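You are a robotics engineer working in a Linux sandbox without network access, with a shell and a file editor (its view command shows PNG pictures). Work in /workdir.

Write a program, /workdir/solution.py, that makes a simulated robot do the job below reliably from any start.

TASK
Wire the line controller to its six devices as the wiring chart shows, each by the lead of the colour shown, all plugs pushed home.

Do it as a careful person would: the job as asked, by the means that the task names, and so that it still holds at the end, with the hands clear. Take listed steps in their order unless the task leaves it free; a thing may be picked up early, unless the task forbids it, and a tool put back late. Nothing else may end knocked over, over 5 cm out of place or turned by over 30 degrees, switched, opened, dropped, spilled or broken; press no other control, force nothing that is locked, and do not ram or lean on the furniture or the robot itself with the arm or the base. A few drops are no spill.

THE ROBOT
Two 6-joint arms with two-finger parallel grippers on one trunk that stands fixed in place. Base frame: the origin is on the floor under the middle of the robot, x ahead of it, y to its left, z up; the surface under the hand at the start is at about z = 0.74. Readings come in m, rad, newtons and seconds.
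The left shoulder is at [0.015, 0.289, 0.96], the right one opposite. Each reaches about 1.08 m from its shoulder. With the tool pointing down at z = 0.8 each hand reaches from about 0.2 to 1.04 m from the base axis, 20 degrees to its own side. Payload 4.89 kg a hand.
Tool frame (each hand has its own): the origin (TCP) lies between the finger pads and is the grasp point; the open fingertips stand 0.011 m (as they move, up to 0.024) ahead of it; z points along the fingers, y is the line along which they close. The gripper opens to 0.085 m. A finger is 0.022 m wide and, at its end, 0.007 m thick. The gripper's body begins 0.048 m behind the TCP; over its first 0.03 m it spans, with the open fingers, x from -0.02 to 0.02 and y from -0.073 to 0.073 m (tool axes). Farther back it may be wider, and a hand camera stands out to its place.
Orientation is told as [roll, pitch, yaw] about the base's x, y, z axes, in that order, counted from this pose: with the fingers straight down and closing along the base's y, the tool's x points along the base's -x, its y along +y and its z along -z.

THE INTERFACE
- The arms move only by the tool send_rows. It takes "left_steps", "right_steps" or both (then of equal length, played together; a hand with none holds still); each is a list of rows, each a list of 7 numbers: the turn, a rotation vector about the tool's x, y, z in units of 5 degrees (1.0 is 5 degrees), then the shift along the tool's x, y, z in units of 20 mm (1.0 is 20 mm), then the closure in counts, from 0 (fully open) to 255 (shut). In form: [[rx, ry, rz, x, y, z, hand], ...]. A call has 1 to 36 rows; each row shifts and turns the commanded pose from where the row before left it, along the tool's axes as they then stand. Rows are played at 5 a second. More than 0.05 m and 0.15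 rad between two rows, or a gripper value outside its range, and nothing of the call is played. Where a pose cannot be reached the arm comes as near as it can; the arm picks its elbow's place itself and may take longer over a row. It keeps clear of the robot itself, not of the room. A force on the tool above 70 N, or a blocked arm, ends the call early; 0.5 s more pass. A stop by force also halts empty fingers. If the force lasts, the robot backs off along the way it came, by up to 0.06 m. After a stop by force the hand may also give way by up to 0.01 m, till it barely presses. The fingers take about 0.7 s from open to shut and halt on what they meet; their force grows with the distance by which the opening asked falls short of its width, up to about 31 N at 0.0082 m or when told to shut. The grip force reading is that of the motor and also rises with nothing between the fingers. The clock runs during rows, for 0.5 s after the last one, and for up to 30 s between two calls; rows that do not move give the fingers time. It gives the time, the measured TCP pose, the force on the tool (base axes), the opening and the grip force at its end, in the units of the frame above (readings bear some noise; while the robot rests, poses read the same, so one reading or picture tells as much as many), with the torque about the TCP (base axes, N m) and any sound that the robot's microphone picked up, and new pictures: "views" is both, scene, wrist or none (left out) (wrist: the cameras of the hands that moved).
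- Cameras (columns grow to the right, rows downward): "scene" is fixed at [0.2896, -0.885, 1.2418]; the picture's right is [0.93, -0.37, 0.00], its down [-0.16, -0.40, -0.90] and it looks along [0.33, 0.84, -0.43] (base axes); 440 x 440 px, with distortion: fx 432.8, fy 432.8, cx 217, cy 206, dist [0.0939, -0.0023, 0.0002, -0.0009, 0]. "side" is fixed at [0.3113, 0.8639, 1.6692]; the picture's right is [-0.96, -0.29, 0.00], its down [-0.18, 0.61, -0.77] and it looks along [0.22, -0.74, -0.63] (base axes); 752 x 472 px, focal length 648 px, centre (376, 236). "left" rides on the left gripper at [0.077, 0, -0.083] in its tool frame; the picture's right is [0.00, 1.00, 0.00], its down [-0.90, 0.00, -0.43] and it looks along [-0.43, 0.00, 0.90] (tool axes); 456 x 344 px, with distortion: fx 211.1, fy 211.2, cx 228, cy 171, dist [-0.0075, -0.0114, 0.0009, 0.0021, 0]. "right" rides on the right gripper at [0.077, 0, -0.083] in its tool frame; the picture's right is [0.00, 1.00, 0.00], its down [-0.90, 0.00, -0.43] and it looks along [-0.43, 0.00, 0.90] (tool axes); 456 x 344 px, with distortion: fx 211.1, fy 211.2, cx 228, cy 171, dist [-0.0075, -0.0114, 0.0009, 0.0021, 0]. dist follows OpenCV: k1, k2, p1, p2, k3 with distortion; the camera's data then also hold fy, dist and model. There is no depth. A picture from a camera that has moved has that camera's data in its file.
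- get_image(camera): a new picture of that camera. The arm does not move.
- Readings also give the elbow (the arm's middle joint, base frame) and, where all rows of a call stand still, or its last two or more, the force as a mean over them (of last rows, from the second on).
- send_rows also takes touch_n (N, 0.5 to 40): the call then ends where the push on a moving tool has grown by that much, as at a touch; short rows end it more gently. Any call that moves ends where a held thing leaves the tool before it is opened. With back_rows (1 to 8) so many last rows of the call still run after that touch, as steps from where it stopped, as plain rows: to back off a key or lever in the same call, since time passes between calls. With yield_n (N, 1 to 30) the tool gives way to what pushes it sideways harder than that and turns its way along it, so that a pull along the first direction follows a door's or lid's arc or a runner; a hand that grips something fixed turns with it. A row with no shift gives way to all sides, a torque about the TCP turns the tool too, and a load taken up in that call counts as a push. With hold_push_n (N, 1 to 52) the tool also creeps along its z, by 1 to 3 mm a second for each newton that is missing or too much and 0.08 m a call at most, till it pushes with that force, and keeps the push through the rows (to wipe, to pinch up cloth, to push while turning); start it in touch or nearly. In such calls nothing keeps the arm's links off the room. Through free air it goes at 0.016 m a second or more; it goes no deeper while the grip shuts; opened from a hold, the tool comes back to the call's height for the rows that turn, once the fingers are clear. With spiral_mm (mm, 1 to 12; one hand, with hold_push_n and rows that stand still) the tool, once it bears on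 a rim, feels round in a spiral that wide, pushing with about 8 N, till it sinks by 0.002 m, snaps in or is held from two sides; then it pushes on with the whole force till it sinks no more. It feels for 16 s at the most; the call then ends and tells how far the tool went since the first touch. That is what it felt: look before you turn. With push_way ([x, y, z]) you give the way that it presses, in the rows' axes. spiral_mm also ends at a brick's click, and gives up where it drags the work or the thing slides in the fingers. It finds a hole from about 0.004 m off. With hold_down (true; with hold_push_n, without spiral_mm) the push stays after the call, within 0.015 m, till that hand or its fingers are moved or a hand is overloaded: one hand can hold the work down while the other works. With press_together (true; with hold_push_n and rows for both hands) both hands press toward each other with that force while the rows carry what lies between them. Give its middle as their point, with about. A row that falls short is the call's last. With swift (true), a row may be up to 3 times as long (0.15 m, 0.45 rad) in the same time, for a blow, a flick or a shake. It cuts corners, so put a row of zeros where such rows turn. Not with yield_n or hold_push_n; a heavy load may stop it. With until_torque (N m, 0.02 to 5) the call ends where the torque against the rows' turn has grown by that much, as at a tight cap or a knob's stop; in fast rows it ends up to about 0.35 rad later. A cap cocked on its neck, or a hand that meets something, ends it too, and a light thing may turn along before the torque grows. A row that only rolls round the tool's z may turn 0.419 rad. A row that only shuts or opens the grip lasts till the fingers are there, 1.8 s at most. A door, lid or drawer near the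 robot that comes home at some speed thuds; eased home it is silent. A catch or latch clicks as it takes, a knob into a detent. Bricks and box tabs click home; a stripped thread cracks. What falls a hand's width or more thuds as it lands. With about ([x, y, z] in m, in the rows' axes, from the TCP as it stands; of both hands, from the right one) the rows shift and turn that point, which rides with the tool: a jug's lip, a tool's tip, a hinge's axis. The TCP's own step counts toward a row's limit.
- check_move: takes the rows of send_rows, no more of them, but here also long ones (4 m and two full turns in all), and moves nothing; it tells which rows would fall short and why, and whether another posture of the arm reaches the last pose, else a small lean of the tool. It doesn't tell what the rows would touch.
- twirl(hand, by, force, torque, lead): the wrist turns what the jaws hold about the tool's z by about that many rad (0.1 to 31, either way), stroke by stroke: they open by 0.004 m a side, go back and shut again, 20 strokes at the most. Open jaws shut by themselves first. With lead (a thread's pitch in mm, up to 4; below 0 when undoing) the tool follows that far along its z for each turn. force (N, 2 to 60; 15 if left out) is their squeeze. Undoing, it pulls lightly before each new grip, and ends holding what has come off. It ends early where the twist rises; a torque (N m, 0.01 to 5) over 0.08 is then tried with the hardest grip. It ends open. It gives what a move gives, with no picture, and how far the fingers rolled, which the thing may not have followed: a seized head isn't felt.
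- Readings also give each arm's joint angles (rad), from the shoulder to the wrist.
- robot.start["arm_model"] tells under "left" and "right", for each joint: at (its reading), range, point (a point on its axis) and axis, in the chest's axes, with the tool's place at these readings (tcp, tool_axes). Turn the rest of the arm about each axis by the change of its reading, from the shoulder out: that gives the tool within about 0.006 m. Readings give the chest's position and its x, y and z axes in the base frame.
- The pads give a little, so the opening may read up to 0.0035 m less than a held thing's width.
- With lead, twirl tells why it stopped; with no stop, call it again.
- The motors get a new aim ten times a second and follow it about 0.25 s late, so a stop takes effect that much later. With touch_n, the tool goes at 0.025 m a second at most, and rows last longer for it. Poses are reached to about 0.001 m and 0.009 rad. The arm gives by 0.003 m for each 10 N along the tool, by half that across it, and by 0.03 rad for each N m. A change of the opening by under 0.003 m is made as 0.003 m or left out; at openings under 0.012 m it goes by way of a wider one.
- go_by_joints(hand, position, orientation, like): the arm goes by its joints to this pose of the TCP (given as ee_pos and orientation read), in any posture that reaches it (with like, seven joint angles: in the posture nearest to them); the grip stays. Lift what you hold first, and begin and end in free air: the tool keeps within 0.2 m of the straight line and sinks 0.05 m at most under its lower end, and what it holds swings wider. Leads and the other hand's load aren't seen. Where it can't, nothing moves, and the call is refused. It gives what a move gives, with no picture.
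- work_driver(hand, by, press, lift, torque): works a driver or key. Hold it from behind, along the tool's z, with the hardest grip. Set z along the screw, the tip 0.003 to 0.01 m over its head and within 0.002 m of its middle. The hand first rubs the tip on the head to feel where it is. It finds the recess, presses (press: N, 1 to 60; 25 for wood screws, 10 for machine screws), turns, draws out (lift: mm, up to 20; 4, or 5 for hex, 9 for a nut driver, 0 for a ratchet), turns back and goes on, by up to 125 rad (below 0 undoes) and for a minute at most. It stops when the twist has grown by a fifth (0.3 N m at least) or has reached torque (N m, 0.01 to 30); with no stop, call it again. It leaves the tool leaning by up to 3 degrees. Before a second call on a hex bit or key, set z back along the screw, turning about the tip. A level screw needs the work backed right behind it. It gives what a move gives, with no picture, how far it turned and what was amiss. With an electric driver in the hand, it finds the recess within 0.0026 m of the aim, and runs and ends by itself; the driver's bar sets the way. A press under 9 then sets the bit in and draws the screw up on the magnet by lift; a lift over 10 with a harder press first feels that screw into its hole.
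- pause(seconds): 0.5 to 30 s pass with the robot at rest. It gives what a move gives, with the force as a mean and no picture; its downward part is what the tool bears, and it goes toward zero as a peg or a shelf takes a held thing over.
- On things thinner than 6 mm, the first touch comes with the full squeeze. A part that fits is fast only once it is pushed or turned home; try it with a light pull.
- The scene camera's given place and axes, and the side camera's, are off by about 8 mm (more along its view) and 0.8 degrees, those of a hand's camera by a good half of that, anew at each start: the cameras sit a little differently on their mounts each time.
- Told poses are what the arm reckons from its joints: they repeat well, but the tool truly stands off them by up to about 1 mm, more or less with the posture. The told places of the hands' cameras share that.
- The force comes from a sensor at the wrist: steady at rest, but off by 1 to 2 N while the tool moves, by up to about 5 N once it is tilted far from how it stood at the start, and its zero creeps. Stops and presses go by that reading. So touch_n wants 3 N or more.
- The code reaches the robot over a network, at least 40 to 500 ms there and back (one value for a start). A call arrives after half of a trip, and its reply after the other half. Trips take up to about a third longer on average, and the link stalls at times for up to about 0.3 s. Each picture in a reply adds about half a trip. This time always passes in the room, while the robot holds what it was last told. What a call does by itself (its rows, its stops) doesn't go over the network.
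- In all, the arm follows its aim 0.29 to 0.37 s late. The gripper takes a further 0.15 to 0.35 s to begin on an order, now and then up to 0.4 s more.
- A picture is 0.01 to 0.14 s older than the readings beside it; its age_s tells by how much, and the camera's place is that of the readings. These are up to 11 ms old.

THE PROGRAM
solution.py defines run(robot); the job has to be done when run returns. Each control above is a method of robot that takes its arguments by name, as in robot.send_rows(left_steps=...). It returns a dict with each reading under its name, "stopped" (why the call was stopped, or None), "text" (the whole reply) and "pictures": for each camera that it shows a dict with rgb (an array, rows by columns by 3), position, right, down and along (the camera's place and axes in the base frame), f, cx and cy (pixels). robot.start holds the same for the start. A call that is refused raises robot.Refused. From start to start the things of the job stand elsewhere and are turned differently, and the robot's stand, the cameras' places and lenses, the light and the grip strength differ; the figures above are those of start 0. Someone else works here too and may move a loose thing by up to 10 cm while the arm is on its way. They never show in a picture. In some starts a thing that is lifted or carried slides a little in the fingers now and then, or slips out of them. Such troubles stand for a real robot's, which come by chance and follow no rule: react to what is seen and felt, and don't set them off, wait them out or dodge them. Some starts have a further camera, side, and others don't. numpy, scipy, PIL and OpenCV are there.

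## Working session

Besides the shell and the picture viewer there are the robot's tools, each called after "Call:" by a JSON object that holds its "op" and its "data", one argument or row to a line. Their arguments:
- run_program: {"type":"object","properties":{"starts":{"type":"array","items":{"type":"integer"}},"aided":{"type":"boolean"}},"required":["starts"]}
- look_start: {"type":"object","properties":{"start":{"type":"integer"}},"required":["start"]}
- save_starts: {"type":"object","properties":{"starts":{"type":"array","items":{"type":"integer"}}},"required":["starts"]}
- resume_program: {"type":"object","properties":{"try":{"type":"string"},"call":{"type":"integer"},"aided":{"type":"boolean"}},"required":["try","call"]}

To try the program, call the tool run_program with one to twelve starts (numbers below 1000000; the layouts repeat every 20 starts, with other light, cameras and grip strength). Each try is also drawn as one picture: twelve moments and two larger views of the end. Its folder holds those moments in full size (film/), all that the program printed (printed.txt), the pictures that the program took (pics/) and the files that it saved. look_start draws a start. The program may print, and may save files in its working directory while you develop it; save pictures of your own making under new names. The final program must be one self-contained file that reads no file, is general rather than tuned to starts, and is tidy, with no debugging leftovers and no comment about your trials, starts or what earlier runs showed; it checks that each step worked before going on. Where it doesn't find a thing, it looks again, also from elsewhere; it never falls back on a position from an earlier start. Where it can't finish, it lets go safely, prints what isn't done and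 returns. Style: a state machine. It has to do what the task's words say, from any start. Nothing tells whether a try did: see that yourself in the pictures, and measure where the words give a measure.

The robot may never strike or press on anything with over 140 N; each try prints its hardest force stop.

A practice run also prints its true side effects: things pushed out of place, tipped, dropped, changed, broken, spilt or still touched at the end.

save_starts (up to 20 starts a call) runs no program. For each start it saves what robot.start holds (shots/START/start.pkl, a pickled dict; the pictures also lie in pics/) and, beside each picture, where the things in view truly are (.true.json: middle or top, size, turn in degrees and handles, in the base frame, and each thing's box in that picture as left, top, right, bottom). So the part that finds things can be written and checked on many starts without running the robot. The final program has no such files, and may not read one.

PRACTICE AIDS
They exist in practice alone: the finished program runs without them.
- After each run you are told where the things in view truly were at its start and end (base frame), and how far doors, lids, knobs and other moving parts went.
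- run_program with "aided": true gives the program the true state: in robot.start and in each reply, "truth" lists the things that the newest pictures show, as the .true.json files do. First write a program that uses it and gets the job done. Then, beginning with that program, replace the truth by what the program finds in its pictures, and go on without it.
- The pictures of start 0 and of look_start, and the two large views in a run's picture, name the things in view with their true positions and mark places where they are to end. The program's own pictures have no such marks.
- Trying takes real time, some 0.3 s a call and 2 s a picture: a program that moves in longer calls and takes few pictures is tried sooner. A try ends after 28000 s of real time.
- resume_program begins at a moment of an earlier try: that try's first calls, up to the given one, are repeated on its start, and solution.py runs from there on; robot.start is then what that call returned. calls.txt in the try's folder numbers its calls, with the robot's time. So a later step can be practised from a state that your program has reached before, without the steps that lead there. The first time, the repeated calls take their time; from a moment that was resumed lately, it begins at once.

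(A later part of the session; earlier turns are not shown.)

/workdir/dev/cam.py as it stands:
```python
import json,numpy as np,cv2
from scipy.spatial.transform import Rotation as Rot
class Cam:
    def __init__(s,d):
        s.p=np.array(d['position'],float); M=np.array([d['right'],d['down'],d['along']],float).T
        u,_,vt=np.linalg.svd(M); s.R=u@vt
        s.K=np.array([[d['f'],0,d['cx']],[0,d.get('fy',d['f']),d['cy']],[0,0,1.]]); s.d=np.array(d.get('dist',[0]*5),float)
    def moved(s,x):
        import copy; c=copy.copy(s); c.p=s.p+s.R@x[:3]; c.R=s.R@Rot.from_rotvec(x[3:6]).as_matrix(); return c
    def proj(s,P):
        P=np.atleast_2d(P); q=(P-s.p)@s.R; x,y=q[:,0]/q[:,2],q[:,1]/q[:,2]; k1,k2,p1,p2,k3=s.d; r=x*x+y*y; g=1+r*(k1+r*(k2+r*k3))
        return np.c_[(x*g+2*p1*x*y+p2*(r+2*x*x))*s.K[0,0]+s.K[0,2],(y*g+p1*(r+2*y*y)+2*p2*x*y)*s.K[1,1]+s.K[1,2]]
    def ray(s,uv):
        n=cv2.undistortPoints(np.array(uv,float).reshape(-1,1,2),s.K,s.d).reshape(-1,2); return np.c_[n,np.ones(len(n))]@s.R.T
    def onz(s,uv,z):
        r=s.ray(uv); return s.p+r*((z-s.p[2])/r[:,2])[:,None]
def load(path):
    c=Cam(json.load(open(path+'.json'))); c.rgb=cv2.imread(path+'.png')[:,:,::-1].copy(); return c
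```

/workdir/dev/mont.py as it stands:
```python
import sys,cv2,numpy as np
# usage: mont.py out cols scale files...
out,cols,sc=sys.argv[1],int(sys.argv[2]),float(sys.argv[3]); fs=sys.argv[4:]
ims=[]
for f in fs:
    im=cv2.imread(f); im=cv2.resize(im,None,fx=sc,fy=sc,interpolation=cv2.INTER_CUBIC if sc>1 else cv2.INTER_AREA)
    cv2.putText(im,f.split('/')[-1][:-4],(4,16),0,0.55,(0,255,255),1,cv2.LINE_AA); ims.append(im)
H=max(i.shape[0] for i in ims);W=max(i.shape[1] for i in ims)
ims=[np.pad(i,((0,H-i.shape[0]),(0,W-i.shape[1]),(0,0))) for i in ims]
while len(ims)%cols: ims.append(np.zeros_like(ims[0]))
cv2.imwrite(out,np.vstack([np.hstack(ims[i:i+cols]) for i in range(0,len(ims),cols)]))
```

Call:
{"op": "run_program", "data": {
  "starts": [20,21,22,23,24,25,26,27,28,29,30,31],
  "aided": true
}}

```text
start 20: the program ran to its end; ended at 16 s after 6 calls; force stops 0; side effects: none; picture: runs/006_start20/film.png
truly, at the start (base frame, m): red lead middle [0.868, 0.185, 0.743]; red plug middle [0.759, 0.222, 0.746], turned -101.0 degrees; red plug middle [0.753, 0.191, 0.746], turned -101.0 degrees; white lead middle [0.793, -0.413, 0.743]; white plug middle [0.681, -0.404, 0.746], turned -89.0 degrees; white plug middle [0.68, -0.423, 0.746], turned -92.0 degrees; blue lead middle [0.623, -0.052, 0.767]; blue plug middle [0.515, -0.037, 0.746], turned -88.0 degrees; blue plug middle [0.516, -0.068, 0.746], turned -88.0 degrees; yellow lead middle [0.621, -0.422, 0.743]; yellow plug middle [0.519, -0.37, 0.746], turned -84.0 degrees; yellow plug middle [0.522, -0.402, 0.746], turned -84.0 degrees; purple lead middle [0.799, 0.102, 0.743]; purple plug middle [0.691, 0.139, 0.746], turned -101.0 degrees; purple plug middle [0.685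, 0.107, 0.746], turned -101.0 degrees; orange lead middle [0.716, -0.364, 0.743]
truly, at the end (base frame, m): red lead middle [0.868, 0.185, 0.743]; red plug middle [0.759, 0.222, 0.746], turned -101.0 degrees; red plug middle [0.753, 0.191, 0.746], turned -101.0 degrees; white lead middle [0.793, -0.413, 0.743]; white plug middle [0.681, -0.404, 0.746], turned -89.0 degrees; white plug middle [0.68, -0.423, 0.746], turned -92.0 degrees; blue lead middle [0.623, -0.052, 0.767]; blue plug middle [0.515, -0.037, 0.746], turned -88.0 degrees; blue plug middle [0.516, -0.068, 0.746], turned -88.0 degrees; yellow lead middle [0.621, -0.422, 0.743]; yellow plug middle [0.519, -0.37, 0.746], turned -84.0 degrees; yellow plug middle [0.522, -0.402, 0.746], turned -84.0 degrees; purple lead middle [0.799, 0.102, 0.743]; purple plug middle [0.691, 0.139, 0.746], turned -101.0 degrees; purple plug middle [0.685, 0.107, 0.746], turned -101.0 degrees; orange lead middle [0.716, -0.364, 0.743]
1.9 None [-0.0003 -0.0005 -0.    ] [-0.0005  0.     -0.0002]
4.3 None [-0.0005 -0.0004 -0.    ] [-0.     -0.0004 -0.0002]
t=6.2 wall=3.1 right at [ 0.7733 -0.0509  0.8996] err [ 0.4 -0.9 -0.3] rot [0.   0.18 0.  ] F [0.4, 0.3, -0.7] gap 0.0851 gf 0.1 T [-0.01, 0.08, -0.01] stop None []
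t=9.2 wall=3.9 right at [ 0.724  -0.1153  0.9103] err [ 0.2 -0.6 -0.3] rot [-0.02 -0.11 -0.09] F [0.7, 0.5, -0.1] gap 0.0851 gf 0.1 T [-0.05, 0.11, -0.03] stop None []
t=13.1 wall=4.6 right at [ 0.6887 -0.0088  0.9041] err [-0.1 -0.7  0.1] rot [-0.06 -0.08 -0.18] F [-0.2, -1.4, -0.1] gap 0.0851 gf 0.1 T [0.2, -0.04, 0.01] stop None []
t=15.7 wall=3.8 right at [ 0.7119 -0.0512  0.9859] err [-0.4 -1.2 -0. ] rot [ 0.    0.18 -0.17] F [-1.0, -1.1, -0.1] gap 0.0851 gf 0.0 T [0.1, -0.1, 0.08] stop None []
wall 1798178577.7441552 1798178600.3036995

start 21: the program ran to its end; ended at 16 s after 6 calls; force stops 0; side effects: none; picture: runs/006_start21/film.png
truly, at the start (base frame, m): red lead middle [0.602, 0.252, 0.743]; red plug middle [0.499, 0.247, 0.746], turned -103.0 degrees; red plug middle [0.492, 0.216, 0.746], turned -103.0 degrees; white lead middle [0.66, -0.179, 0.743]; white plug middle [0.547, -0.162, 0.746], turned -90.0 degrees; white plug middle [0.546, -0.194, 0.746], turned -90.0 degrees; blue lead middle [0.747, 0.218, 0.743]; blue plug middle [0.634, 0.237, 0.746], turned -92.0 degrees; blue plug middle [0.633, 0.205, 0.746], turned -92.0 degrees; yellow lead middle [0.846, -0.413, 0.743]; yellow plug middle [0.734, -0.39, 0.746], turned -94.0 degrees; yellow plug middle [0.732, -0.422, 0.746], turned -94.0 degrees; purple lead middle [0.83, 0.272, 0.743]; purple plug middle [0.734, 0.303, 0.746], turned -124.0 degrees; purple plug middle [0.716, 0.277, 0.746], turned -124.0 degrees; orange lead middle [0.612, -0.162, 0.746]
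truly, at the end (base frame, m): red lead middle [0.602, 0.252, 0.743]; red plug middle [0.499, 0.247, 0.746], turned -103.0 degrees; red plug middle [0.492, 0.216, 0.746], turned -103.0 degrees; white lead middle [0.66, -0.179, 0.743]; white plug middle [0.547, -0.162, 0.746], turned -90.0 degrees; white plug middle [0.546, -0.194, 0.746], turned -90.0 degrees; blue lead middle [0.747, 0.218, 0.743]; blue plug middle [0.634, 0.237, 0.746], turned -92.0 degrees; blue plug middle [0.633, 0.205, 0.746], turned -92.0 degrees; yellow lead middle [0.846, -0.413, 0.743]; yellow plug middle [0.734, -0.39, 0.746], turned -94.0 degrees; yellow plug middle [0.732, -0.422, 0.746], turned -94.0 degrees; purple lead middle [0.83, 0.272, 0.743]; purple plug middle [0.734, 0.303, 0.746], turned -124.0 degrees; purple plug middle [0.716, 0.277, 0.746], turned -124.0 degrees; orange lead middle [0.612, -0.162, 0.746]
2.4 None [-0.0001  0.0002  0.0001] [ 0.0004 -0.0002 -0.0001]
4.8 None [ 0.0001 -0.0003  0.0002] [-0.0004 -0.0002  0.0002]
t=6.8 wall=3.1 right at [ 0.7731 -0.0504  0.9   ] err [ 0.2 -0.4  0.1] rot [-0.11  0.13  0.03] F [1.2, 0.7, 0.3] gap 0.0852 gf 0.0 T [-0.09, 0.14, 0.02] stop None []
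t=9.8 wall=4.5 right at [ 0.7237 -0.115   0.9105] err [-0.1 -0.3 -0.1] rot [-0.24 -0.03  0.2 ] F [0.7, 0.6, -0.3] gap 0.0852 gf 0.1 T [-0.07, 0.11, 0.0] stop None []
t=13.8 wall=4.7 right at [ 0.6893 -0.0083  0.9039] err [ 0.5 -0.2 -0.1] rot [-0.06 -0.08 -0.18] F [0.3, 0.5, 0.2] gap 0.0852 gf 0.0 T [-0.07, 0.06, 0.0] stop None []
t=16.4 wall=4.1 right at [ 0.7119 -0.0502  0.9865] err [-0.4 -0.2  0.6] rot [ 0.09 -0.11 -0.21] F [-1.8, 0.7, -0.3] gap 0.0852 gf 0.1 T [-0.07, -0.16, -0.04] stop None []
wall 1798178647.0911021 1798178674.281811

start 22: the program ran to its end; ended at 17 s after 6 calls; force stops 0; side effects: none; picture: runs/006_start22/film.png
truly, at the start (base frame, m): red lead middle [0.528, 0.233, 0.743]; red plug middle [0.416, 0.207, 0.746], turned -69.0 degrees; red plug middle [0.428, 0.177, 0.746], turned -69.0 degrees; white lead middle [0.531, -0.234, 0.764]; white plug middle [0.424, -0.239, 0.746], turned -82.0 degrees; white plug middle [0.429, -0.271, 0.746], turned -82.0 degrees; blue lead middle [0.545, 0.044, 0.775]; blue plug middle [0.445, 0.074, 0.746], turned -95.0 degrees; blue plug middle [0.443, 0.043, 0.746], turned -95.0 degrees; yellow lead middle [0.726, -0.404, 0.743]; yellow plug middle [0.616, -0.436, 0.746], turned -66.0 degrees; yellow plug middle [0.629, -0.465, 0.746], turned -66.0 degrees; purple lead middle [0.622, 0.122, 0.743]; purple plug middle [0.512, 0.154, 0.746], turned -99.0 degrees; purple plug middle [0.508, 0.123, 0.746], turned -99.0 degrees; orange lead middle [0.694, -0.293, 0.743]
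truly, at the end (base frame, m): red lead middle [0.528, 0.233, 0.743]; red plug middle [0.416, 0.207, 0.746], turned -69.0 degrees; red plug middle [0.428, 0.177, 0.746], turned -69.0 degrees; white lead middle [0.531, -0.234, 0.764]; white plug middle [0.424, -0.239, 0.746], turned -82.0 degrees; white plug middle [0.429, -0.271, 0.746], turned -82.0 degrees; blue lead middle [0.545, 0.044, 0.775]; blue plug middle [0.445, 0.074, 0.746], turned -95.0 degrees; blue plug middle [0.443, 0.043, 0.746], turned -95.0 degrees; yellow lead middle [0.726, -0.404, 0.743]; yellow plug middle [0.616, -0.436, 0.746], turned -66.0 degrees; yellow plug middle [0.629, -0.465, 0.746], turned -66.0 degrees; purple lead middle [0.622, 0.122, 0.743]; purple plug middle [0.512, 0.154, 0.746], turned -99.0 degrees; purple plug middle [0.508, 0.123, 0.746], turned -99.0 degrees; orange lead middle [0.694, -0.293, 0.743]
2.2 None [ 0.0001  0.0001 -0.0002] [-0.0001 -0.0002  0.0006]
4.7 None [-0.0001  0.0001 -0.0001] [-0.0004 -0.0001  0.0006]
t=6.8 wall=3.6 right at [ 0.773  -0.0503  0.8998] err [ 0.1 -0.3 -0.1] rot [-0.11  0.01  0.14] F [-0.7, -0.6, -0.8] gap 0.0853 gf 0.1 T [0.12, -0.1, -0.04] stop None []
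t=9.8 wall=4.6 right at [ 0.7238 -0.1148  0.9106] err [ 0.  -0.1 -0. ] rot [ 0.01 -0.01  0.07] F [0.4, -0.2, -0.4] gap 0.0853 gf 0.2 T [0.07, 0.06, 0.0] stop None []
t=13.8 wall=4.7 right at [ 0.6889 -0.0086  0.904 ] err [ 0.1 -0.5 -0. ] rot [ 0.01  0.22 -0.02] F [0.4, -0.5, 0.1] gap 0.0853 gf 0.1 T [0.09, 0.02, 0.0] stop None []
t=16.4 wall=4.4 right at [ 0.7117 -0.0502  0.9866] err [-0.6 -0.2  0.7] rot [0.   0.12 0.  ] F [1.1, 0.9, -0.5] gap 0.0853 gf 0.1 T [-0.11, 0.04, -0.09] stop None []
wall 1798178637.0401628 1798178665.788267

start 23: the program ran to its end; ended at 16 s after 6 calls; force stops 0; side effects: none; picture: runs/006_start23/film.png
truly, at the start (base frame, m): red lead middle [0.659, 0.11, 0.743]; red plug middle [0.545, 0.115, 0.746], turned -85.0 degrees; red plug middle [0.548, 0.084, 0.746], turned -85.0 degrees; white lead middle [0.587, -0.321, 0.746]; white plug middle [0.491, -0.261, 0.746], turned -84.0 degrees; white plug middle [0.495, -0.293, 0.746], turned -84.0 degrees; blue lead middle [0.617, 0.039, 0.743]; blue plug middle [0.532, 0.023, 0.746], turned -117.0 degrees; blue plug middle [0.518, -0.005, 0.746], turned -117.0 degrees; yellow lead middle [0.765, -0.476, 0.743]; yellow plug middle [0.652, -0.462, 0.746], turned -89.0 degrees; yellow plug middle [0.652, -0.494, 0.746], turned -89.0 degrees; purple lead middle [0.716, 0.209, 0.743]; purple plug middle [0.602, 0.195, 0.746], turned -75.0 degrees; purple plug middle [0.61, 0.164, 0.746], turned -75.0 degrees; orange lead middle [0.695, -0.336, 0.743]
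truly, at the end (base frame, m): red lead middle [0.659, 0.11, 0.743]; red plug middle [0.545, 0.115, 0.746], turned -85.0 degrees; red plug middle [0.548, 0.084, 0.746], turned -85.0 degrees; white lead middle [0.587, -0.321, 0.746]; white plug middle [0.491, -0.261, 0.746], turned -84.0 degrees; white plug middle [0.495, -0.293, 0.746], turned -84.0 degrees; blue lead middle [0.617, 0.039, 0.743]; blue plug middle [0.532, 0.023, 0.746], turned -117.0 degrees; blue plug middle [0.518, -0.005, 0.746], turned -117.0 degrees; yellow lead middle [0.765, -0.476, 0.743]; yellow plug middle [0.652, -0.462, 0.746], turned -89.0 degrees; yellow plug middle [0.652, -0.494, 0.746], turned -89.0 degrees; purple lead middle [0.716, 0.209, 0.743]; purple plug middle [0.602, 0.195, 0.746], turned -75.0 degrees; purple plug middle [0.61, 0.164, 0.746], turned -75.0 degrees; orange lead middle [0.695, -0.336, 0.743]
1.9 None [-0.0002 -0.0001 -0.0002] [-0.0007  0.0004  0.0004]
4.4 None [-0.0006 -0.0001 -0.0003] [-0.0006 -0.0002  0.0003]
t=6.4 wall=2.9 right at [ 0.7729 -0.0501  0.8996] err [ 0.  -0.1 -0.3] rot [ 0.  -0.1  0. ] F [0.6, -0.5, 0.3] gap 0.0853 gf 0.2 T [0.06, 0.05, -0.03] stop None []
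t=9.4 wall=4.1 right at [ 0.7233 -0.1152  0.9112] err [-0.5 -0.5  0.6] rot [ 0.18 -0.06  0.13] F [0.0, 0.1, -0.6] gap 0.0853 gf 0.0 T [-0.03, -0.01, 0.0] stop None []
t=13.3 wall=4.4 right at [ 0.6885 -0.0084  0.9044] err [-0.3 -0.3  0.4] rot [-0.15 -0.02 -0.02] F [-0.1, 0.1, -1.4] gap 0.0853 gf 0.0 T [-0.03, -0.03, -0.02] stop None []
t=15.9 wall=4.2 right at [ 0.7114 -0.0505  0.9866] err [-0.9 -0.5  0.7] rot [-0.    0.01  0.11] F [0.9, -0.3, -2.4] gap 0.0853 gf 0.0 T [0.07, -0.17, 0.08] stop None []
wall 1798178577.2121067 1798178599.9524953

start 24: the program ran to its end; ended at 18 s after 6 calls; force stops 0; side effects: none; picture: runs/006_start24/film.png
truly, at the start (base frame, m): red lead middle [0.551, 0.165, 0.743]; red plug middle [0.46, 0.157, 0.746], turned -118.0 degrees; red plug middle [0.445, 0.129, 0.746], turned -118.0 degrees; white lead middle [0.758, -0.324, 0.743]; white plug middle [0.644, -0.331, 0.746], turned -78.0 degrees; white plug middle [0.65, -0.362, 0.746], turned -79.0 degrees; blue lead middle [0.57, 0.074, 0.766]; blue plug middle [0.473, 0.026, 0.746], turned -51.0 degrees; blue plug middle [0.493, 0.001, 0.746], turned -51.0 degrees; yellow lead middle [0.789, -0.422, 0.743]; yellow plug middle [0.677, -0.397, 0.746], turned -94.0 degrees; yellow plug middle [0.674, -0.429, 0.746], turned -94.0 degrees; purple lead middle [0.643, 0.114, 0.743]; purple plug middle [0.53, 0.133, 0.746], turned -92.0 degrees; purple plug middle [0.529, 0.102, 0.746], turned -92.0 degrees; orange lead middle [0.568, -0.283, 0.744]
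truly, at the end (base frame, m): red lead middle [0.551, 0.165, 0.743]; red plug middle [0.46, 0.157, 0.746], turned -118.0 degrees; red plug middle [0.445, 0.129, 0.746], turned -118.0 degrees; white lead middle [0.758, -0.324, 0.743]; white plug middle [0.644, -0.331, 0.746], turned -78.0 degrees; white plug middle [0.65, -0.362, 0.746], turned -79.0 degrees; blue lead middle [0.57, 0.074, 0.766]; blue plug middle [0.473, 0.026, 0.746], turned -51.0 degrees; blue plug middle [0.493, 0.001, 0.746], turned -51.0 degrees; yellow lead middle [0.789, -0.422, 0.743]; yellow plug middle [0.677, -0.397, 0.746], turned -94.0 degrees; yellow plug middle [0.674, -0.429, 0.746], turned -94.0 degrees; purple lead middle [0.643, 0.114, 0.743]; purple plug middle [0.53, 0.133, 0.746], turned -92.0 degrees; purple plug middle [0.529, 0.102, 0.746], turned -92.0 degrees; orange lead middle [0.568, -0.283, 0.744]
1.7 None [ 0.0002 -0.0003 -0.0003] [-0.0003  0.0001 -0.0001]
4.6 None [ 0.     -0.0004 -0.    ] [-0.     -0.0003  0.0001]
t=7.0 wall=3.0 right at [ 0.7727 -0.0506  0.9001] err [-0.2 -0.6  0.2] rot [ 0.11 -0.16  0.09] F [-0.9, 0.6, 0.1] gap 0.0852 gf 0.0 T [-0.06, -0.11, 0.04] stop None []
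t=10.4 wall=3.9 right at [ 0.7232 -0.115   0.9111] err [-0.6 -0.3  0.5] rot [-0.01 -0.06  0.08] F [-0.4, 0.4, 0.3] gap 0.0852 gf 0.2 T [-0.04, -0.06, 0.02] stop None []
t=14.7 wall=4.3 right at [ 0.6883 -0.0086  0.9036] err [-0.5 -0.5 -0.4] rot [0.01 0.22 0.1 ] F [-1.3, -0.5, 0.0] gap 0.0852 gf 0.0 T [0.08, -0.22, 0.02] stop None []
t=17.7 wall=3.5 right at [ 0.7112 -0.0507  0.9866] err [-1.1 -0.7  0.7] rot [ 0.   -0.11  0.11] F [-1.3, 0.7, -0.9] gap 0.0852 gf 0.1 T [-0.12, -0.26, -0.07] stop None []
wall 1798178687.4368203 1798178709.5176764

start 25: the program ran to its end; ended at 19 s after 6 calls; force stops 0; side effects: none; picture: runs/006_start25/film.png
truly, at the start (base frame, m): red lead middle [0.799, 0.311, 0.743]; red plug middle [0.696, 0.259, 0.746], turned -55.0 degrees; red plug middle [0.715, 0.233, 0.746], turned -55.0 degrees; white lead middle [0.638, -0.281, 0.743]; white plug middle [0.523, -0.29, 0.746], turned -57.0 degrees; white plug middle [0.54, -0.317, 0.746], turned -57.0 degrees; blue lead middle [0.6, 0.064, 0.765]; blue plug middle [0.5, 0.019, 0.746], turned -54.0 degrees; blue plug middle [0.519, -0.007, 0.746], turned -54.0 degrees; yellow lead middle [0.657, -0.373, 0.743]; yellow plug middle [0.546, -0.403, 0.746], turned -67.0 degrees; yellow plug middle [0.559, -0.432, 0.746], turned -67.0 degrees; purple lead middle [0.701, 0.106, 0.743]; purple plug middle [0.6, 0.144, 0.746], turned -116.0 degrees; purple plug middle [0.586, 0.115, 0.746], turned -116.0 degrees; orange lead middle [0.584, -0.203, 0.746]
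truly, at the end (base frame, m): red lead middle [0.799, 0.311, 0.743]; red plug middle [0.696, 0.259, 0.746], turned -55.0 degrees; red plug middle [0.715, 0.233, 0.746], turned -55.0 degrees; white lead middle [0.638, -0.281, 0.743]; white plug middle [0.523, -0.29, 0.746], turned -57.0 degrees; white plug middle [0.54, -0.317, 0.746], turned -57.0 degrees; blue lead middle [0.6, 0.064, 0.765]; blue plug middle [0.5, 0.019, 0.746], turned -54.0 degrees; blue plug middle [0.519, -0.007, 0.746], turned -54.0 degrees; yellow lead middle [0.657, -0.373, 0.743]; yellow plug middle [0.546, -0.403, 0.746], turned -67.0 degrees; yellow plug middle [0.559, -0.432, 0.746], turned -67.0 degrees; purple lead middle [0.701, 0.106, 0.743]; purple plug middle [0.6, 0.144, 0.746], turned -116.0 degrees; purple plug middle [0.586, 0.115, 0.746], turned -116.0 degrees; orange lead middle [0.584, -0.203, 0.746]
2.2 None [-0.0002  0.0003 -0.0001] [-0.0002  0.0003 -0.0009]
5.2 None [-0.0006  0.     -0.0001] [-0.0001  0.0002 -0.0003]
t=7.8 wall=4.1 right at [ 0.7736 -0.0501  0.8996] err [ 0.7 -0.1 -0.3] rot [ 0.11 -0.1  -0.03] F [-0.3, 0.8, 0.2] gap 0.0851 gf 0.0 T [-0.14, -0.07, 0.04] stop None []
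t=11.1 wall=4.9 right at [ 0.7235 -0.1153  0.9106] err [-0.3 -0.6 -0. ] rot [-0.15 -0.13 -0.08] F [-0.8, 0.9, 0.6] gap 0.0851 gf 0.1 T [-0.12, -0.12, 0.0] stop None []
t=15.5 wall=5.5 right at [ 0.6882 -0.0085  0.9039] err [-0.6 -0.4 -0.1] rot [ 0.04 -0.15 -0.11] F [-0.3, -0.5, 0.3] gap 0.0851 gf 0.0 T [0.08, -0.05, 0.01] stop None []
t=18.5 wall=4.1 right at [ 0.7126 -0.0502  0.9865] err [ 0.3 -0.2  0.6] rot [-0.18  0.29 -0.03] F [2.0, -1.4, 1.3] gap 0.0851 gf 0.0 T [0.18, 0.39, 0.12] stop None []
wall 1798178632.001202 1798178661.2796593

start 26: the program ran to its end; ended at 19 s after 6 calls; force stops 0; side effects: none; picture: runs/006_start26/film.png
truly, at the start (base frame, m): red lead middle [0.525, 0.247, 0.743]; red plug middle [0.412, 0.269, 0.746], turned -93.0 degrees; red plug middle [0.411, 0.237, 0.746], turned -92.0 degrees; white lead middle [0.532, -0.172, 0.743]; white plug middle [0.416, -0.183, 0.746], turned -57.0 degrees; white plug middle [0.433, -0.21, 0.746], turned -57.0 degrees; blue lead middle [0.563, 0.196, 0.745]; blue plug middle [0.455, 0.187, 0.746], turned 96.0 degrees; blue plug middle [0.452, 0.159, 0.746], turned 116.0 degrees; yellow lead middle [0.583, -0.339, 0.743]; yellow plug middle [0.474, -0.305, 0.746], turned -99.0 degrees; yellow plug middle [0.469, -0.336, 0.746], turned -99.0 degrees; purple lead middle [0.589, 0.343, 0.743]; purple plug middle [0.476, 0.326, 0.746], turned -74.0 degrees; purple plug middle [0.484, 0.296, 0.746], turned -74.0 degrees; orange lead middle [0.744, -0.197, 0.743]
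truly, at the end (base frame, m): red lead middle [0.525, 0.247, 0.743]; red plug middle [0.412, 0.269, 0.746], turned -93.0 degrees; red plug middle [0.411, 0.237, 0.746], turned -92.0 degrees; white lead middle [0.532, -0.172, 0.743]; white plug middle [0.416, -0.183, 0.746], turned -57.0 degrees; white plug middle [0.433, -0.21, 0.746], turned -57.0 degrees; blue lead middle [0.563, 0.196, 0.745]; blue plug middle [0.455, 0.187, 0.746], turned 96.0 degrees; blue plug middle [0.452, 0.159, 0.746], turned 116.0 degrees; yellow lead middle [0.583, -0.339, 0.743]; yellow plug middle [0.474, -0.305, 0.746], turned -99.0 degrees; yellow plug middle [0.469, -0.336, 0.746], turned -99.0 degrees; purple lead middle [0.589, 0.343, 0.743]; purple plug middle [0.476, 0.326, 0.746], turned -74.0 degrees; purple plug middle [0.484, 0.296, 0.746], turned -74.0 degrees; orange lead middle [0.744, -0.197, 0.743]
2.4 None [ 0.0002 -0.001  -0.0005] [-0.0003 -0.0004  0.0007]
5.4 None [-0.0006 -0.0003 -0.0004] [-0.      0.0002  0.0004]
t=7.9 wall=3.3 right at [ 0.7728 -0.0502  0.8999] err [-0.1 -0.2  0. ] rot [-0.17  0.01  0.04] F [-0.3, -0.6, -1.3] gap 0.0853 gf 0.1 T [0.05, 0.02, -0.03] stop None []
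t=11.3 wall=3.6 right at [ 0.7236 -0.115   0.9107] err [-0.2 -0.3  0.1] rot [-0.04  0.01  0.07] F [0.3, -0.2, -1.5] gap 0.0853 gf 0.0 T [0.01, 0.05, 0.0] stop None []
t=15.7 wall=4.3 right at [ 0.6883 -0.0086  0.9039] err [-0.5 -0.5 -0.1] rot [0.17 0.04 0.12] F [0.6, 0.3, -1.3] gap 0.0853 gf 0.1 T [-0.05, 0.04, 0.0] stop None []
t=18.7 wall=3.2 right at [ 0.7117 -0.0503  0.9864] err [-0.6 -0.3  0.5] rot [ 0.    0.12 -0.29] F [0.1, 0.4, -1.2] gap 0.0853 gf 0.1 T [-0.01, -0.17, -0.04] stop None []
wall 1798178688.5730138 1798178711.5913413

start 27: the program ran to its end; ended at 16 s after 6 calls; force stops 0; side effects: none; picture: runs/006_start27/film.png
truly, at the start (base frame, m): red lead middle [0.601, 0.22, 0.743]; red plug middle [0.487, 0.233, 0.746], turned -89.0 degrees; red plug middle [0.488, 0.201, 0.746], turned -89.0 degrees; white lead middle [0.599, -0.248, 0.743]; white plug middle [0.494, -0.215, 0.746], turned -63.0 degrees; white plug middle [0.509, -0.244, 0.746], turned -63.0 degrees; blue lead middle [0.816, 0.168, 0.743]; blue plug middle [0.713, 0.193, 0.746], turned -66.0 degrees; blue plug middle [0.725, 0.164, 0.746], turned -66.0 degrees; yellow lead middle [0.818, -0.467, 0.743]; yellow plug middle [0.716, -0.432, 0.746], turned -115.0 degrees; yellow plug middle [0.702, -0.461, 0.746], turned -115.0 degrees; purple lead middle [0.711, 0.286, 0.743]; purple plug middle [0.6, 0.256, 0.746], turned -67.0 degrees; purple plug middle [0.613, 0.227, 0.746], turned -66.0 degrees; orange lead middle [0.586, -0.182, 0.744]
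truly, at the end (base frame, m): red lead middle [0.601, 0.22, 0.743]; red plug middle [0.487, 0.233, 0.746], turned -89.0 degrees; red plug middle [0.488, 0.201, 0.746], turned -89.0 degrees; white lead middle [0.599, -0.248, 0.743]; white plug middle [0.494, -0.215, 0.746], turned -63.0 degrees; white plug middle [0.509, -0.244, 0.746], turned -63.0 degrees; blue lead middle [0.816, 0.168, 0.743]; blue plug middle [0.713, 0.193, 0.746], turned -66.0 degrees; blue plug middle [0.725, 0.164, 0.746], turned -66.0 degrees; yellow lead middle [0.818, -0.467, 0.743]; yellow plug middle [0.716, -0.432, 0.746], turned -115.0 degrees; yellow plug middle [0.702, -0.461, 0.746], turned -115.0 degrees; purple lead middle [0.711, 0.286, 0.743]; purple plug middle [0.6, 0.256, 0.746], turned -67.0 degrees; purple plug middle [0.613, 0.227, 0.746], turned -66.0 degrees; orange lead middle [0.586, -0.182, 0.744]
2.1 None [ 0.0001 -0.0001 -0.0003] [ 0.0001  0.0001 -0.0009]
4.6 None [-0.0003 -0.0002 -0.0001] [ 0.0005 -0.0003  0.0006]
t=6.7 wall=2.9 right at [ 0.7732 -0.0499  0.8999] err [0.3 0.1 0. ] rot [ 0.   -0.22  0.  ] F [0.1, 0.9, 0.6] gap 0.0853 gf 0.0 T [-0.13, -0.02, 0.02] stop None []
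t=9.7 wall=3.9 right at [ 0.7235 -0.1148  0.9104] err [-0.3 -0.1 -0.2] rot [ 0.01 -0.19  0.09] F [0.2, 0.6, 0.0] gap 0.0853 gf 0.1 T [-0.08, 0.03, -0.03] stop None []
t=13.7 wall=4.7 right at [ 0.6885 -0.0092  0.9038] err [-0.3 -1.1 -0.2] rot [ 0.24 -0.15 -0.15] F [0.1, -0.9, 0.0] gap 0.0853 gf 0.1 T [0.13, 0.02, 0.0] stop None []
t=16.3 wall=3.7 right at [ 0.712  -0.0505  0.9864] err [-0.3 -0.5  0.5] rot [-0.13  0.18 -0.22] F [-0.6, -1.1, -0.7] gap 0.0853 gf 0.0 T [0.12, -0.13, 0.07] stop None []
wall 1798178580.6060584 1798178603.7277374

start 28: the program ran to its end; ended at 18 s after 6 calls; force stops 0; side effects: none; picture: runs/006_start28/film.png
truly, at the start (base frame, m): red lead middle [0.549, 0.355, 0.743]; red plug middle [0.439, 0.323, 0.746], turned -66.0 degrees; red plug middle [0.452, 0.293, 0.746], turned -66.0 degrees; white lead middle [0.754, -0.25, 0.743]; white plug middle [0.64, -0.242, 0.746], turned -86.0 degrees; white plug middle [0.642, -0.274, 0.746], turned -86.0 degrees; blue lead middle [0.651, 0.234, 0.745]; blue plug middle [0.532, 0.237, 0.746], turned -87.0 degrees; blue plug middle [0.544, 0.214, 0.746], turned -86.0 degrees; yellow lead middle [0.567, -0.319, 0.743]; yellow plug middle [0.471, -0.256, 0.746], turned -115.0 degrees; yellow plug middle [0.457, -0.285, 0.746], turned -115.0 degrees; purple lead middle [0.555, 0.21, 0.743]; purple plug middle [0.441, 0.194, 0.746], turned -72.0 degrees; purple plug middle [0.453, 0.163, 0.746], turned -80.0 degrees; orange lead middle [0.541, -0.141, 0.744]
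truly, at the end (base frame, m): red lead middle [0.549, 0.355, 0.743]; red plug middle [0.439, 0.323, 0.746], turned -66.0 degrees; red plug middle [0.452, 0.293, 0.746], turned -66.0 degrees; white lead middle [0.754, -0.25, 0.743]; white plug middle [0.64, -0.242, 0.746], turned -86.0 degrees; white plug middle [0.642, -0.274, 0.746], turned -86.0 degrees; blue lead middle [0.651, 0.234, 0.745]; blue plug middle [0.532, 0.237, 0.746], turned -87.0 degrees; blue plug middle [0.544, 0.214, 0.746], turned -86.0 degrees; yellow lead middle [0.567, -0.319, 0.743]; yellow plug middle [0.471, -0.256, 0.746], turned -115.0 degrees; yellow plug middle [0.457, -0.285, 0.746], turned -115.0 degrees; purple lead middle [0.555, 0.21, 0.743]; purple plug middle [0.441, 0.194, 0.746], turned -72.0 degrees; purple plug middle [0.453, 0.163, 0.746], turned -80.0 degrees; orange lead middle [0.541, -0.141, 0.744]
2.0 None [-0.0004 -0.0002 -0.0002] [-0.0001  0.0004 -0.0001]
4.8 None [-0.0007 -0.0006 -0.0001] [0.0004 0.0002 0.0002]
t=7.2 wall=3.1 right at [ 0.7731 -0.0498  0.8998] err [ 0.2  0.2 -0.1] rot [ 0.    0.01 -0.11] F [0.7, 0.4, 1.3] gap 0.0853 gf 0.1 T [-0.06, 0.01, 0.03] stop None []
t=10.4 wall=4.1 right at [ 0.7237 -0.1149  0.9106] err [-0.1 -0.2 -0. ] rot [ 0.08 -0.15  0.08] F [0.4, 0.3, 0.0] gap 0.0853 gf 0.1 T [-0.05, 0.05, 0.0] stop None []
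t=14.8 wall=4.2 right at [ 0.6883 -0.0084  0.9041] err [-0.5 -0.3  0.1] rot [ 0.1  -0.26  0.24] F [0.6, 0.1, 0.0] gap 0.0853 gf 0.0 T [-0.01, 0.06, -0.01] stop None []
t=17.6 wall=3.2 right at [ 0.7114 -0.0502  0.9859] err [-0.9 -0.2 -0. ] rot [-0.13  0.01 -0.11] F [-0.7, -0.1, -2.4] gap 0.0853 gf 0.0 T [-0.01, -0.31, -0.03] stop None []
wall 1798178685.4676678 1798178707.5761445

start 29: the program ran to its end; ended at 16 s after 6 calls; force stops 0; side effects: none; picture: runs/006_start29/film.png
truly, at the start (base frame, m): red lead middle [0.534, 0.297, 0.744]; red plug middle [0.427, 0.258, 0.746], turned -60.0 degrees; red plug middle [0.442, 0.23, 0.746], turned -60.0 degrees; white lead middle [0.626, -0.249, 0.743]; white plug middle [0.513, -0.233, 0.746], turned -90.0 degrees; white plug middle [0.513, -0.265, 0.746], turned -90.0 degrees; blue lead middle [0.591, 0.144, 0.761]; blue plug middle [0.488, 0.156, 0.746], turned -91.0 degrees; blue plug middle [0.487, 0.125, 0.746], turned -92.0 degrees; yellow lead middle [0.771, -0.422, 0.743]; yellow plug middle [0.666, -0.378, 0.746], turned -105.0 degrees; yellow plug middle [0.658, -0.409, 0.746], turned -105.0 degrees; purple lead middle [0.668, 0.366, 0.743]; purple plug middle [0.56, 0.327, 0.746], turned -62.0 degrees; purple plug middle [0.575, 0.299, 0.746], turned -62.0 degrees; orange lead middle [0.544, -0.143, 0.744]
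truly, at the end (base frame, m): red lead middle [0.534, 0.297, 0.744]; red plug middle [0.427, 0.258, 0.746], turned -60.0 degrees; red plug middle [0.442, 0.23, 0.746], turned -60.0 degrees; white lead middle [0.626, -0.249, 0.743]; white plug middle [0.513, -0.233, 0.746], turned -90.0 degrees; white plug middle [0.513, -0.265, 0.746], turned -90.0 degrees; blue lead middle [0.591, 0.144, 0.761]; blue plug middle [0.488, 0.156, 0.746], turned -91.0 degrees; blue plug middle [0.487, 0.125, 0.746], turned -92.0 degrees; yellow lead middle [0.771, -0.422, 0.743]; yellow plug middle [0.666, -0.378, 0.746], turned -105.0 degrees; yellow plug middle [0.658, -0.409, 0.746], turned -105.0 degrees; purple lead middle [0.668, 0.366, 0.743]; purple plug middle [0.56, 0.327, 0.746], turned -62.0 degrees; purple plug middle [0.575, 0.299, 0.746], turned -62.0 degrees; orange lead middle [0.544, -0.143, 0.744]
2.1 None [-0.0001 -0.0005  0.0005] [ 0.0006  0.0003 -0.0005]
4.5 None [-0.0003 -0.0005  0.0006] [ 0.0003  0.0003 -0.    ]
t=6.5 wall=2.3 right at [ 0.7734 -0.0499  0.8996] err [ 0.5  0.1 -0.3] rot [-0.22 -0.1   0.17] F [0.1, 0.6, 0.3] gap 0.0851 gf 0.1 T [-0.09, -0.02, 0.04] stop None []
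t=9.4 wall=3.6 right at [ 0.7238 -0.1151  0.9106] err [ 0.  -0.4 -0. ] rot [-0.03 -0.29  0.21] F [0.6, -0.1, -0.1] gap 0.0851 gf 0.1 T [0.0, 0.09, -0.02] stop None []
t=13.3 wall=3.7 right at [ 0.689  -0.0087  0.9041] err [ 0.2 -0.6  0.1] rot [ 0.01  0.01 -0.01] F [0.5, -0.8, -0.4] gap 0.0851 gf 0.1 T [0.11, 0.07, -0.02] stop None []
t=15.9 wall=3.0 right at [ 0.7117 -0.0505  0.9863] err [-0.6 -0.5  0.4] rot [0.13 0.06 0.11] F [1.1, -2.0, -1.1] gap 0.0851 gf 0.1 T [0.21, 0.06, 0.16] stop None []
wall 1798178690.818007 1798178710.9919097

start 30: the program ran to its end; ended at 19 s after 6 calls; force stops 0; side effects: none; picture: runs/006_start30/film.png
truly, at the start (base frame, m): red lead middle [0.664, 0.296, 0.743]; red plug middle [0.556, 0.335, 0.746], turned -102.0 degrees; red plug middle [0.549, 0.304, 0.746], turned -102.0 degrees; white lead middle [0.593, -0.25, 0.744]; white plug middle [0.483, -0.28, 0.746], turned -62.0 degrees; white plug middle [0.498, -0.308, 0.746], turned -62.0 degrees; blue lead middle [0.567, 0.168, 0.745]; blue plug middle [0.503, 0.12, 0.746], turned -102.0 degrees; blue plug middle [0.496, 0.089, 0.746], turned -102.0 degrees; yellow lead middle [0.778, -0.442, 0.743]; yellow plug middle [0.693, -0.366, 0.746], turned -124.0 degrees; yellow plug middle [0.675, -0.393, 0.746], turned -124.0 degrees; purple lead middle [0.637, 0.23, 0.743]; purple plug middle [0.526, 0.258, 0.746], turned -96.0 degrees; purple plug middle [0.522, 0.226, 0.746], turned -96.0 degrees; orange lead middle [0.713, -0.263, 0.743]
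truly, at the end (base frame, m): red lead middle [0.664, 0.296, 0.743]; red plug middle [0.556, 0.335, 0.746], turned -102.0 degrees; red plug middle [0.549, 0.304, 0.746], turned -102.0 degrees; white lead middle [0.593, -0.25, 0.744]; white plug middle [0.483, -0.28, 0.746], turned -62.0 degrees; white plug middle [0.498, -0.308, 0.746], turned -62.0 degrees; blue lead middle [0.567, 0.168, 0.745]; blue plug middle [0.503, 0.12, 0.746], turned -102.0 degrees; blue plug middle [0.496, 0.089, 0.746], turned -102.0 degrees; yellow lead middle [0.778, -0.442, 0.743]; yellow plug middle [0.693, -0.366, 0.746], turned -124.0 degrees; yellow plug middle [0.675, -0.393, 0.746], turned -124.0 degrees; purple lead middle [0.637, 0.23, 0.743]; purple plug middle [0.526, 0.258, 0.746], turned -96.0 degrees; purple plug middle [0.522, 0.226, 0.746], turned -96.0 degrees; orange lead middle [0.713, -0.263, 0.743]
2.3 None [-0.0002 -0.0002  0.0005] [ 0.     -0.0003  0.0001]
5.4 None [-0.0003  0.0002 -0.0007] [-0.0004 -0.0003  0.0005]
t=8.0 wall=3.7 right at [ 0.7729 -0.0505  0.8998] err [ 0.  -0.5 -0.1] rot [ 0.17 -0.22 -0.04] F [-1.3, -0.3, -0.1] gap 0.0851 gf 0.0 T [0.04, -0.2, 0.01] stop None []
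t=11.5 wall=4.0 right at [ 0.7235 -0.1151  0.9109] err [-0.3 -0.4  0.3] rot [0.09 0.03 0.01] F [-0.9, -0.7, -0.1] gap 0.0851 gf 0.1 T [0.1, -0.14, 0.01] stop None []
t=15.9 wall=5.1 right at [ 0.6888 -0.0087  0.904 ] err [ 0.  -0.6 -0. ] rot [-0.22 -0.11  0.1 ] F [-0.7, -1.4, -1.1] gap 0.0851 gf 0.0 T [0.2, -0.11, 0.03] stop None []
t=19.1 wall=3.5 right at [ 0.7118 -0.0508  0.9863] err [-0.5 -0.8  0.4] rot [-0.13  0.01 -0.11] F [-0.2, -0.8, 0.2] gap 0.0851 gf 0.0 T [0.11, 0.02, 0.08] stop None []
wall 1798178640.1585376 1798178665.9737086

start 31: the program ran to its end; ended at 16 s after 6 calls; force stops 0; side effects: none; picture: runs/006_start31/film.png
truly, at the start (base frame, m): red lead middle [0.643, 0.161, 0.743]; red plug middle [0.542, 0.215, 0.746], turned -110.0 degrees; red plug middle [0.531, 0.185, 0.746], turned -110.0 degrees; white lead middle [0.605, -0.176, 0.774]; white plug middle [0.512, -0.222, 0.746], turned -60.0 degrees; white plug middle [0.527, -0.25, 0.746], turned -60.0 degrees; blue lead middle [0.623, -0.063, 0.774]; blue plug middle [0.546, 0.011, 0.746], turned -125.0 degrees; blue plug middle [0.528, -0.014, 0.746], turned -125.0 degrees; yellow lead middle [0.761, -0.368, 0.744]; yellow plug middle [0.654, -0.41, 0.746], turned -59.0 degrees; yellow plug middle [0.67, -0.436, 0.746], turned -60.0 degrees; purple lead middle [0.673, 0.116, 0.744]; purple plug middle [0.564, 0.139, 0.746], turned -102.0 degrees; purple plug middle [0.558, 0.108, 0.746], turned -102.0 degrees; orange lead middle [0.787, -0.345, 0.744]
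truly, at the end (base frame, m): red lead middle [0.643, 0.161, 0.743]; red plug middle [0.542, 0.215, 0.746], turned -110.0 degrees; red plug middle [0.531, 0.185, 0.746], turned -110.0 degrees; white lead middle [0.605, -0.176, 0.774]; white plug middle [0.512, -0.222, 0.746], turned -60.0 degrees; white plug middle [0.527, -0.25, 0.746], turned -60.0 degrees; blue lead middle [0.623, -0.063, 0.774]; blue plug middle [0.546, 0.011, 0.746], turned -125.0 degrees; blue plug middle [0.528, -0.014, 0.746], turned -125.0 degrees; yellow lead middle [0.761, -0.368, 0.744]; yellow plug middle [0.654, -0.41, 0.746], turned -59.0 degrees; yellow plug middle [0.67, -0.436, 0.746], turned -60.0 degrees; purple lead middle [0.673, 0.116, 0.744]; purple plug middle [0.564, 0.139, 0.746], turned -102.0 degrees; purple plug middle [0.558, 0.108, 0.746], turned -102.0 degrees; orange lead middle [0.787, -0.345, 0.744]
2.1 None [-0.0002  0.0002 -0.0004] [ 0.0002  0.     -0.0003]
4.5 None [-0.0005  0.     -0.    ] [-0.      0.0004 -0.0002]
t=6.5 wall=3.2 right at [ 0.7734 -0.0503  0.8995] err [ 0.5 -0.3 -0.4] rot [-0.17  0.13 -0.07] F [0.1, -0.5, 0.3] gap 0.0852 gf 0.1 T [0.04, -0.01, 0.0] stop None []
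t=9.5 wall=3.9 right at [ 0.7237 -0.1153  0.9109] err [-0.1 -0.6  0.3] rot [ 0.01 -0.01  0.19] F [1.0, -0.2, -0.3] gap 0.0852 gf 0.1 T [0.01, 0.15, -0.03] stop None []
t=13.4 wall=4.6 right at [ 0.6889 -0.0086  0.9038] err [ 0.1 -0.5 -0.2] rot [-0.05  0.12 -0.02] F [0.5, -0.2, -0.2] gap 0.0852 gf 0.0 T [0.03, 0.08, 0.0] stop None []
t=16.0 wall=4.8 right at [ 0.7122 -0.0508  0.9854] err [-0.1 -0.8 -0.5] rot [-0.09  0.12 -0.07] F [-0.1, 1.6, -0.4] gap 0.0852 gf 0.0 T [-0.13, -0.06, -0.14] stop None []
wall 1798178586.0879312 1798178610.176583
```

```bash
cd /workdir; grep -h '^wall' runs/*start2?/printed.txt runs/*start3?/printed.txt
```

```text
wall 1798178577.7441552 1798178600.3036995
wall 1798178647.0911021 1798178674.281811
wall 1798178637.0401628 1798178665.788267
wall 1798178577.2121067 1798178599.9524953
wall 1798178687.4368203 1798178709.5176764
wall 1798178632.001202 1798178661.2796593
wall 1798178688.5730138 1798178711.5913413
wall 1798178580.6060584 1798178603.7277374
wall 1798178685.4676678 1798178707.5761445
wall 1798178690.818007 1798178710.9919097
wall 1798178640.1585376 1798178665.9737086
wall 1798178586.0879312 1798178610.176583
```

```bash
cd /workdir
R=runs/006_start21/pics; ls $R | tr '\n' ' '; python3 dev/mont.py tmp/m.png 3 1.1 $(ls $R/*.png | grep -v 000_) runs/006_start31/pics/001_right.png
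```

```text
000_left.json 000_left.png 000_right.json 000_right.png 000_scene.json 000_scene.png 000_side.json 000_side.png 001_left.json 001_left.png 001_right.json 001_right.png 002_left.json 002_left.png 002_right.json 002_right.png 003_right.json 003_right.png 005_right.json 005_right.png 006_right.json 006_right.png 008_right.json 008_right.png 
```

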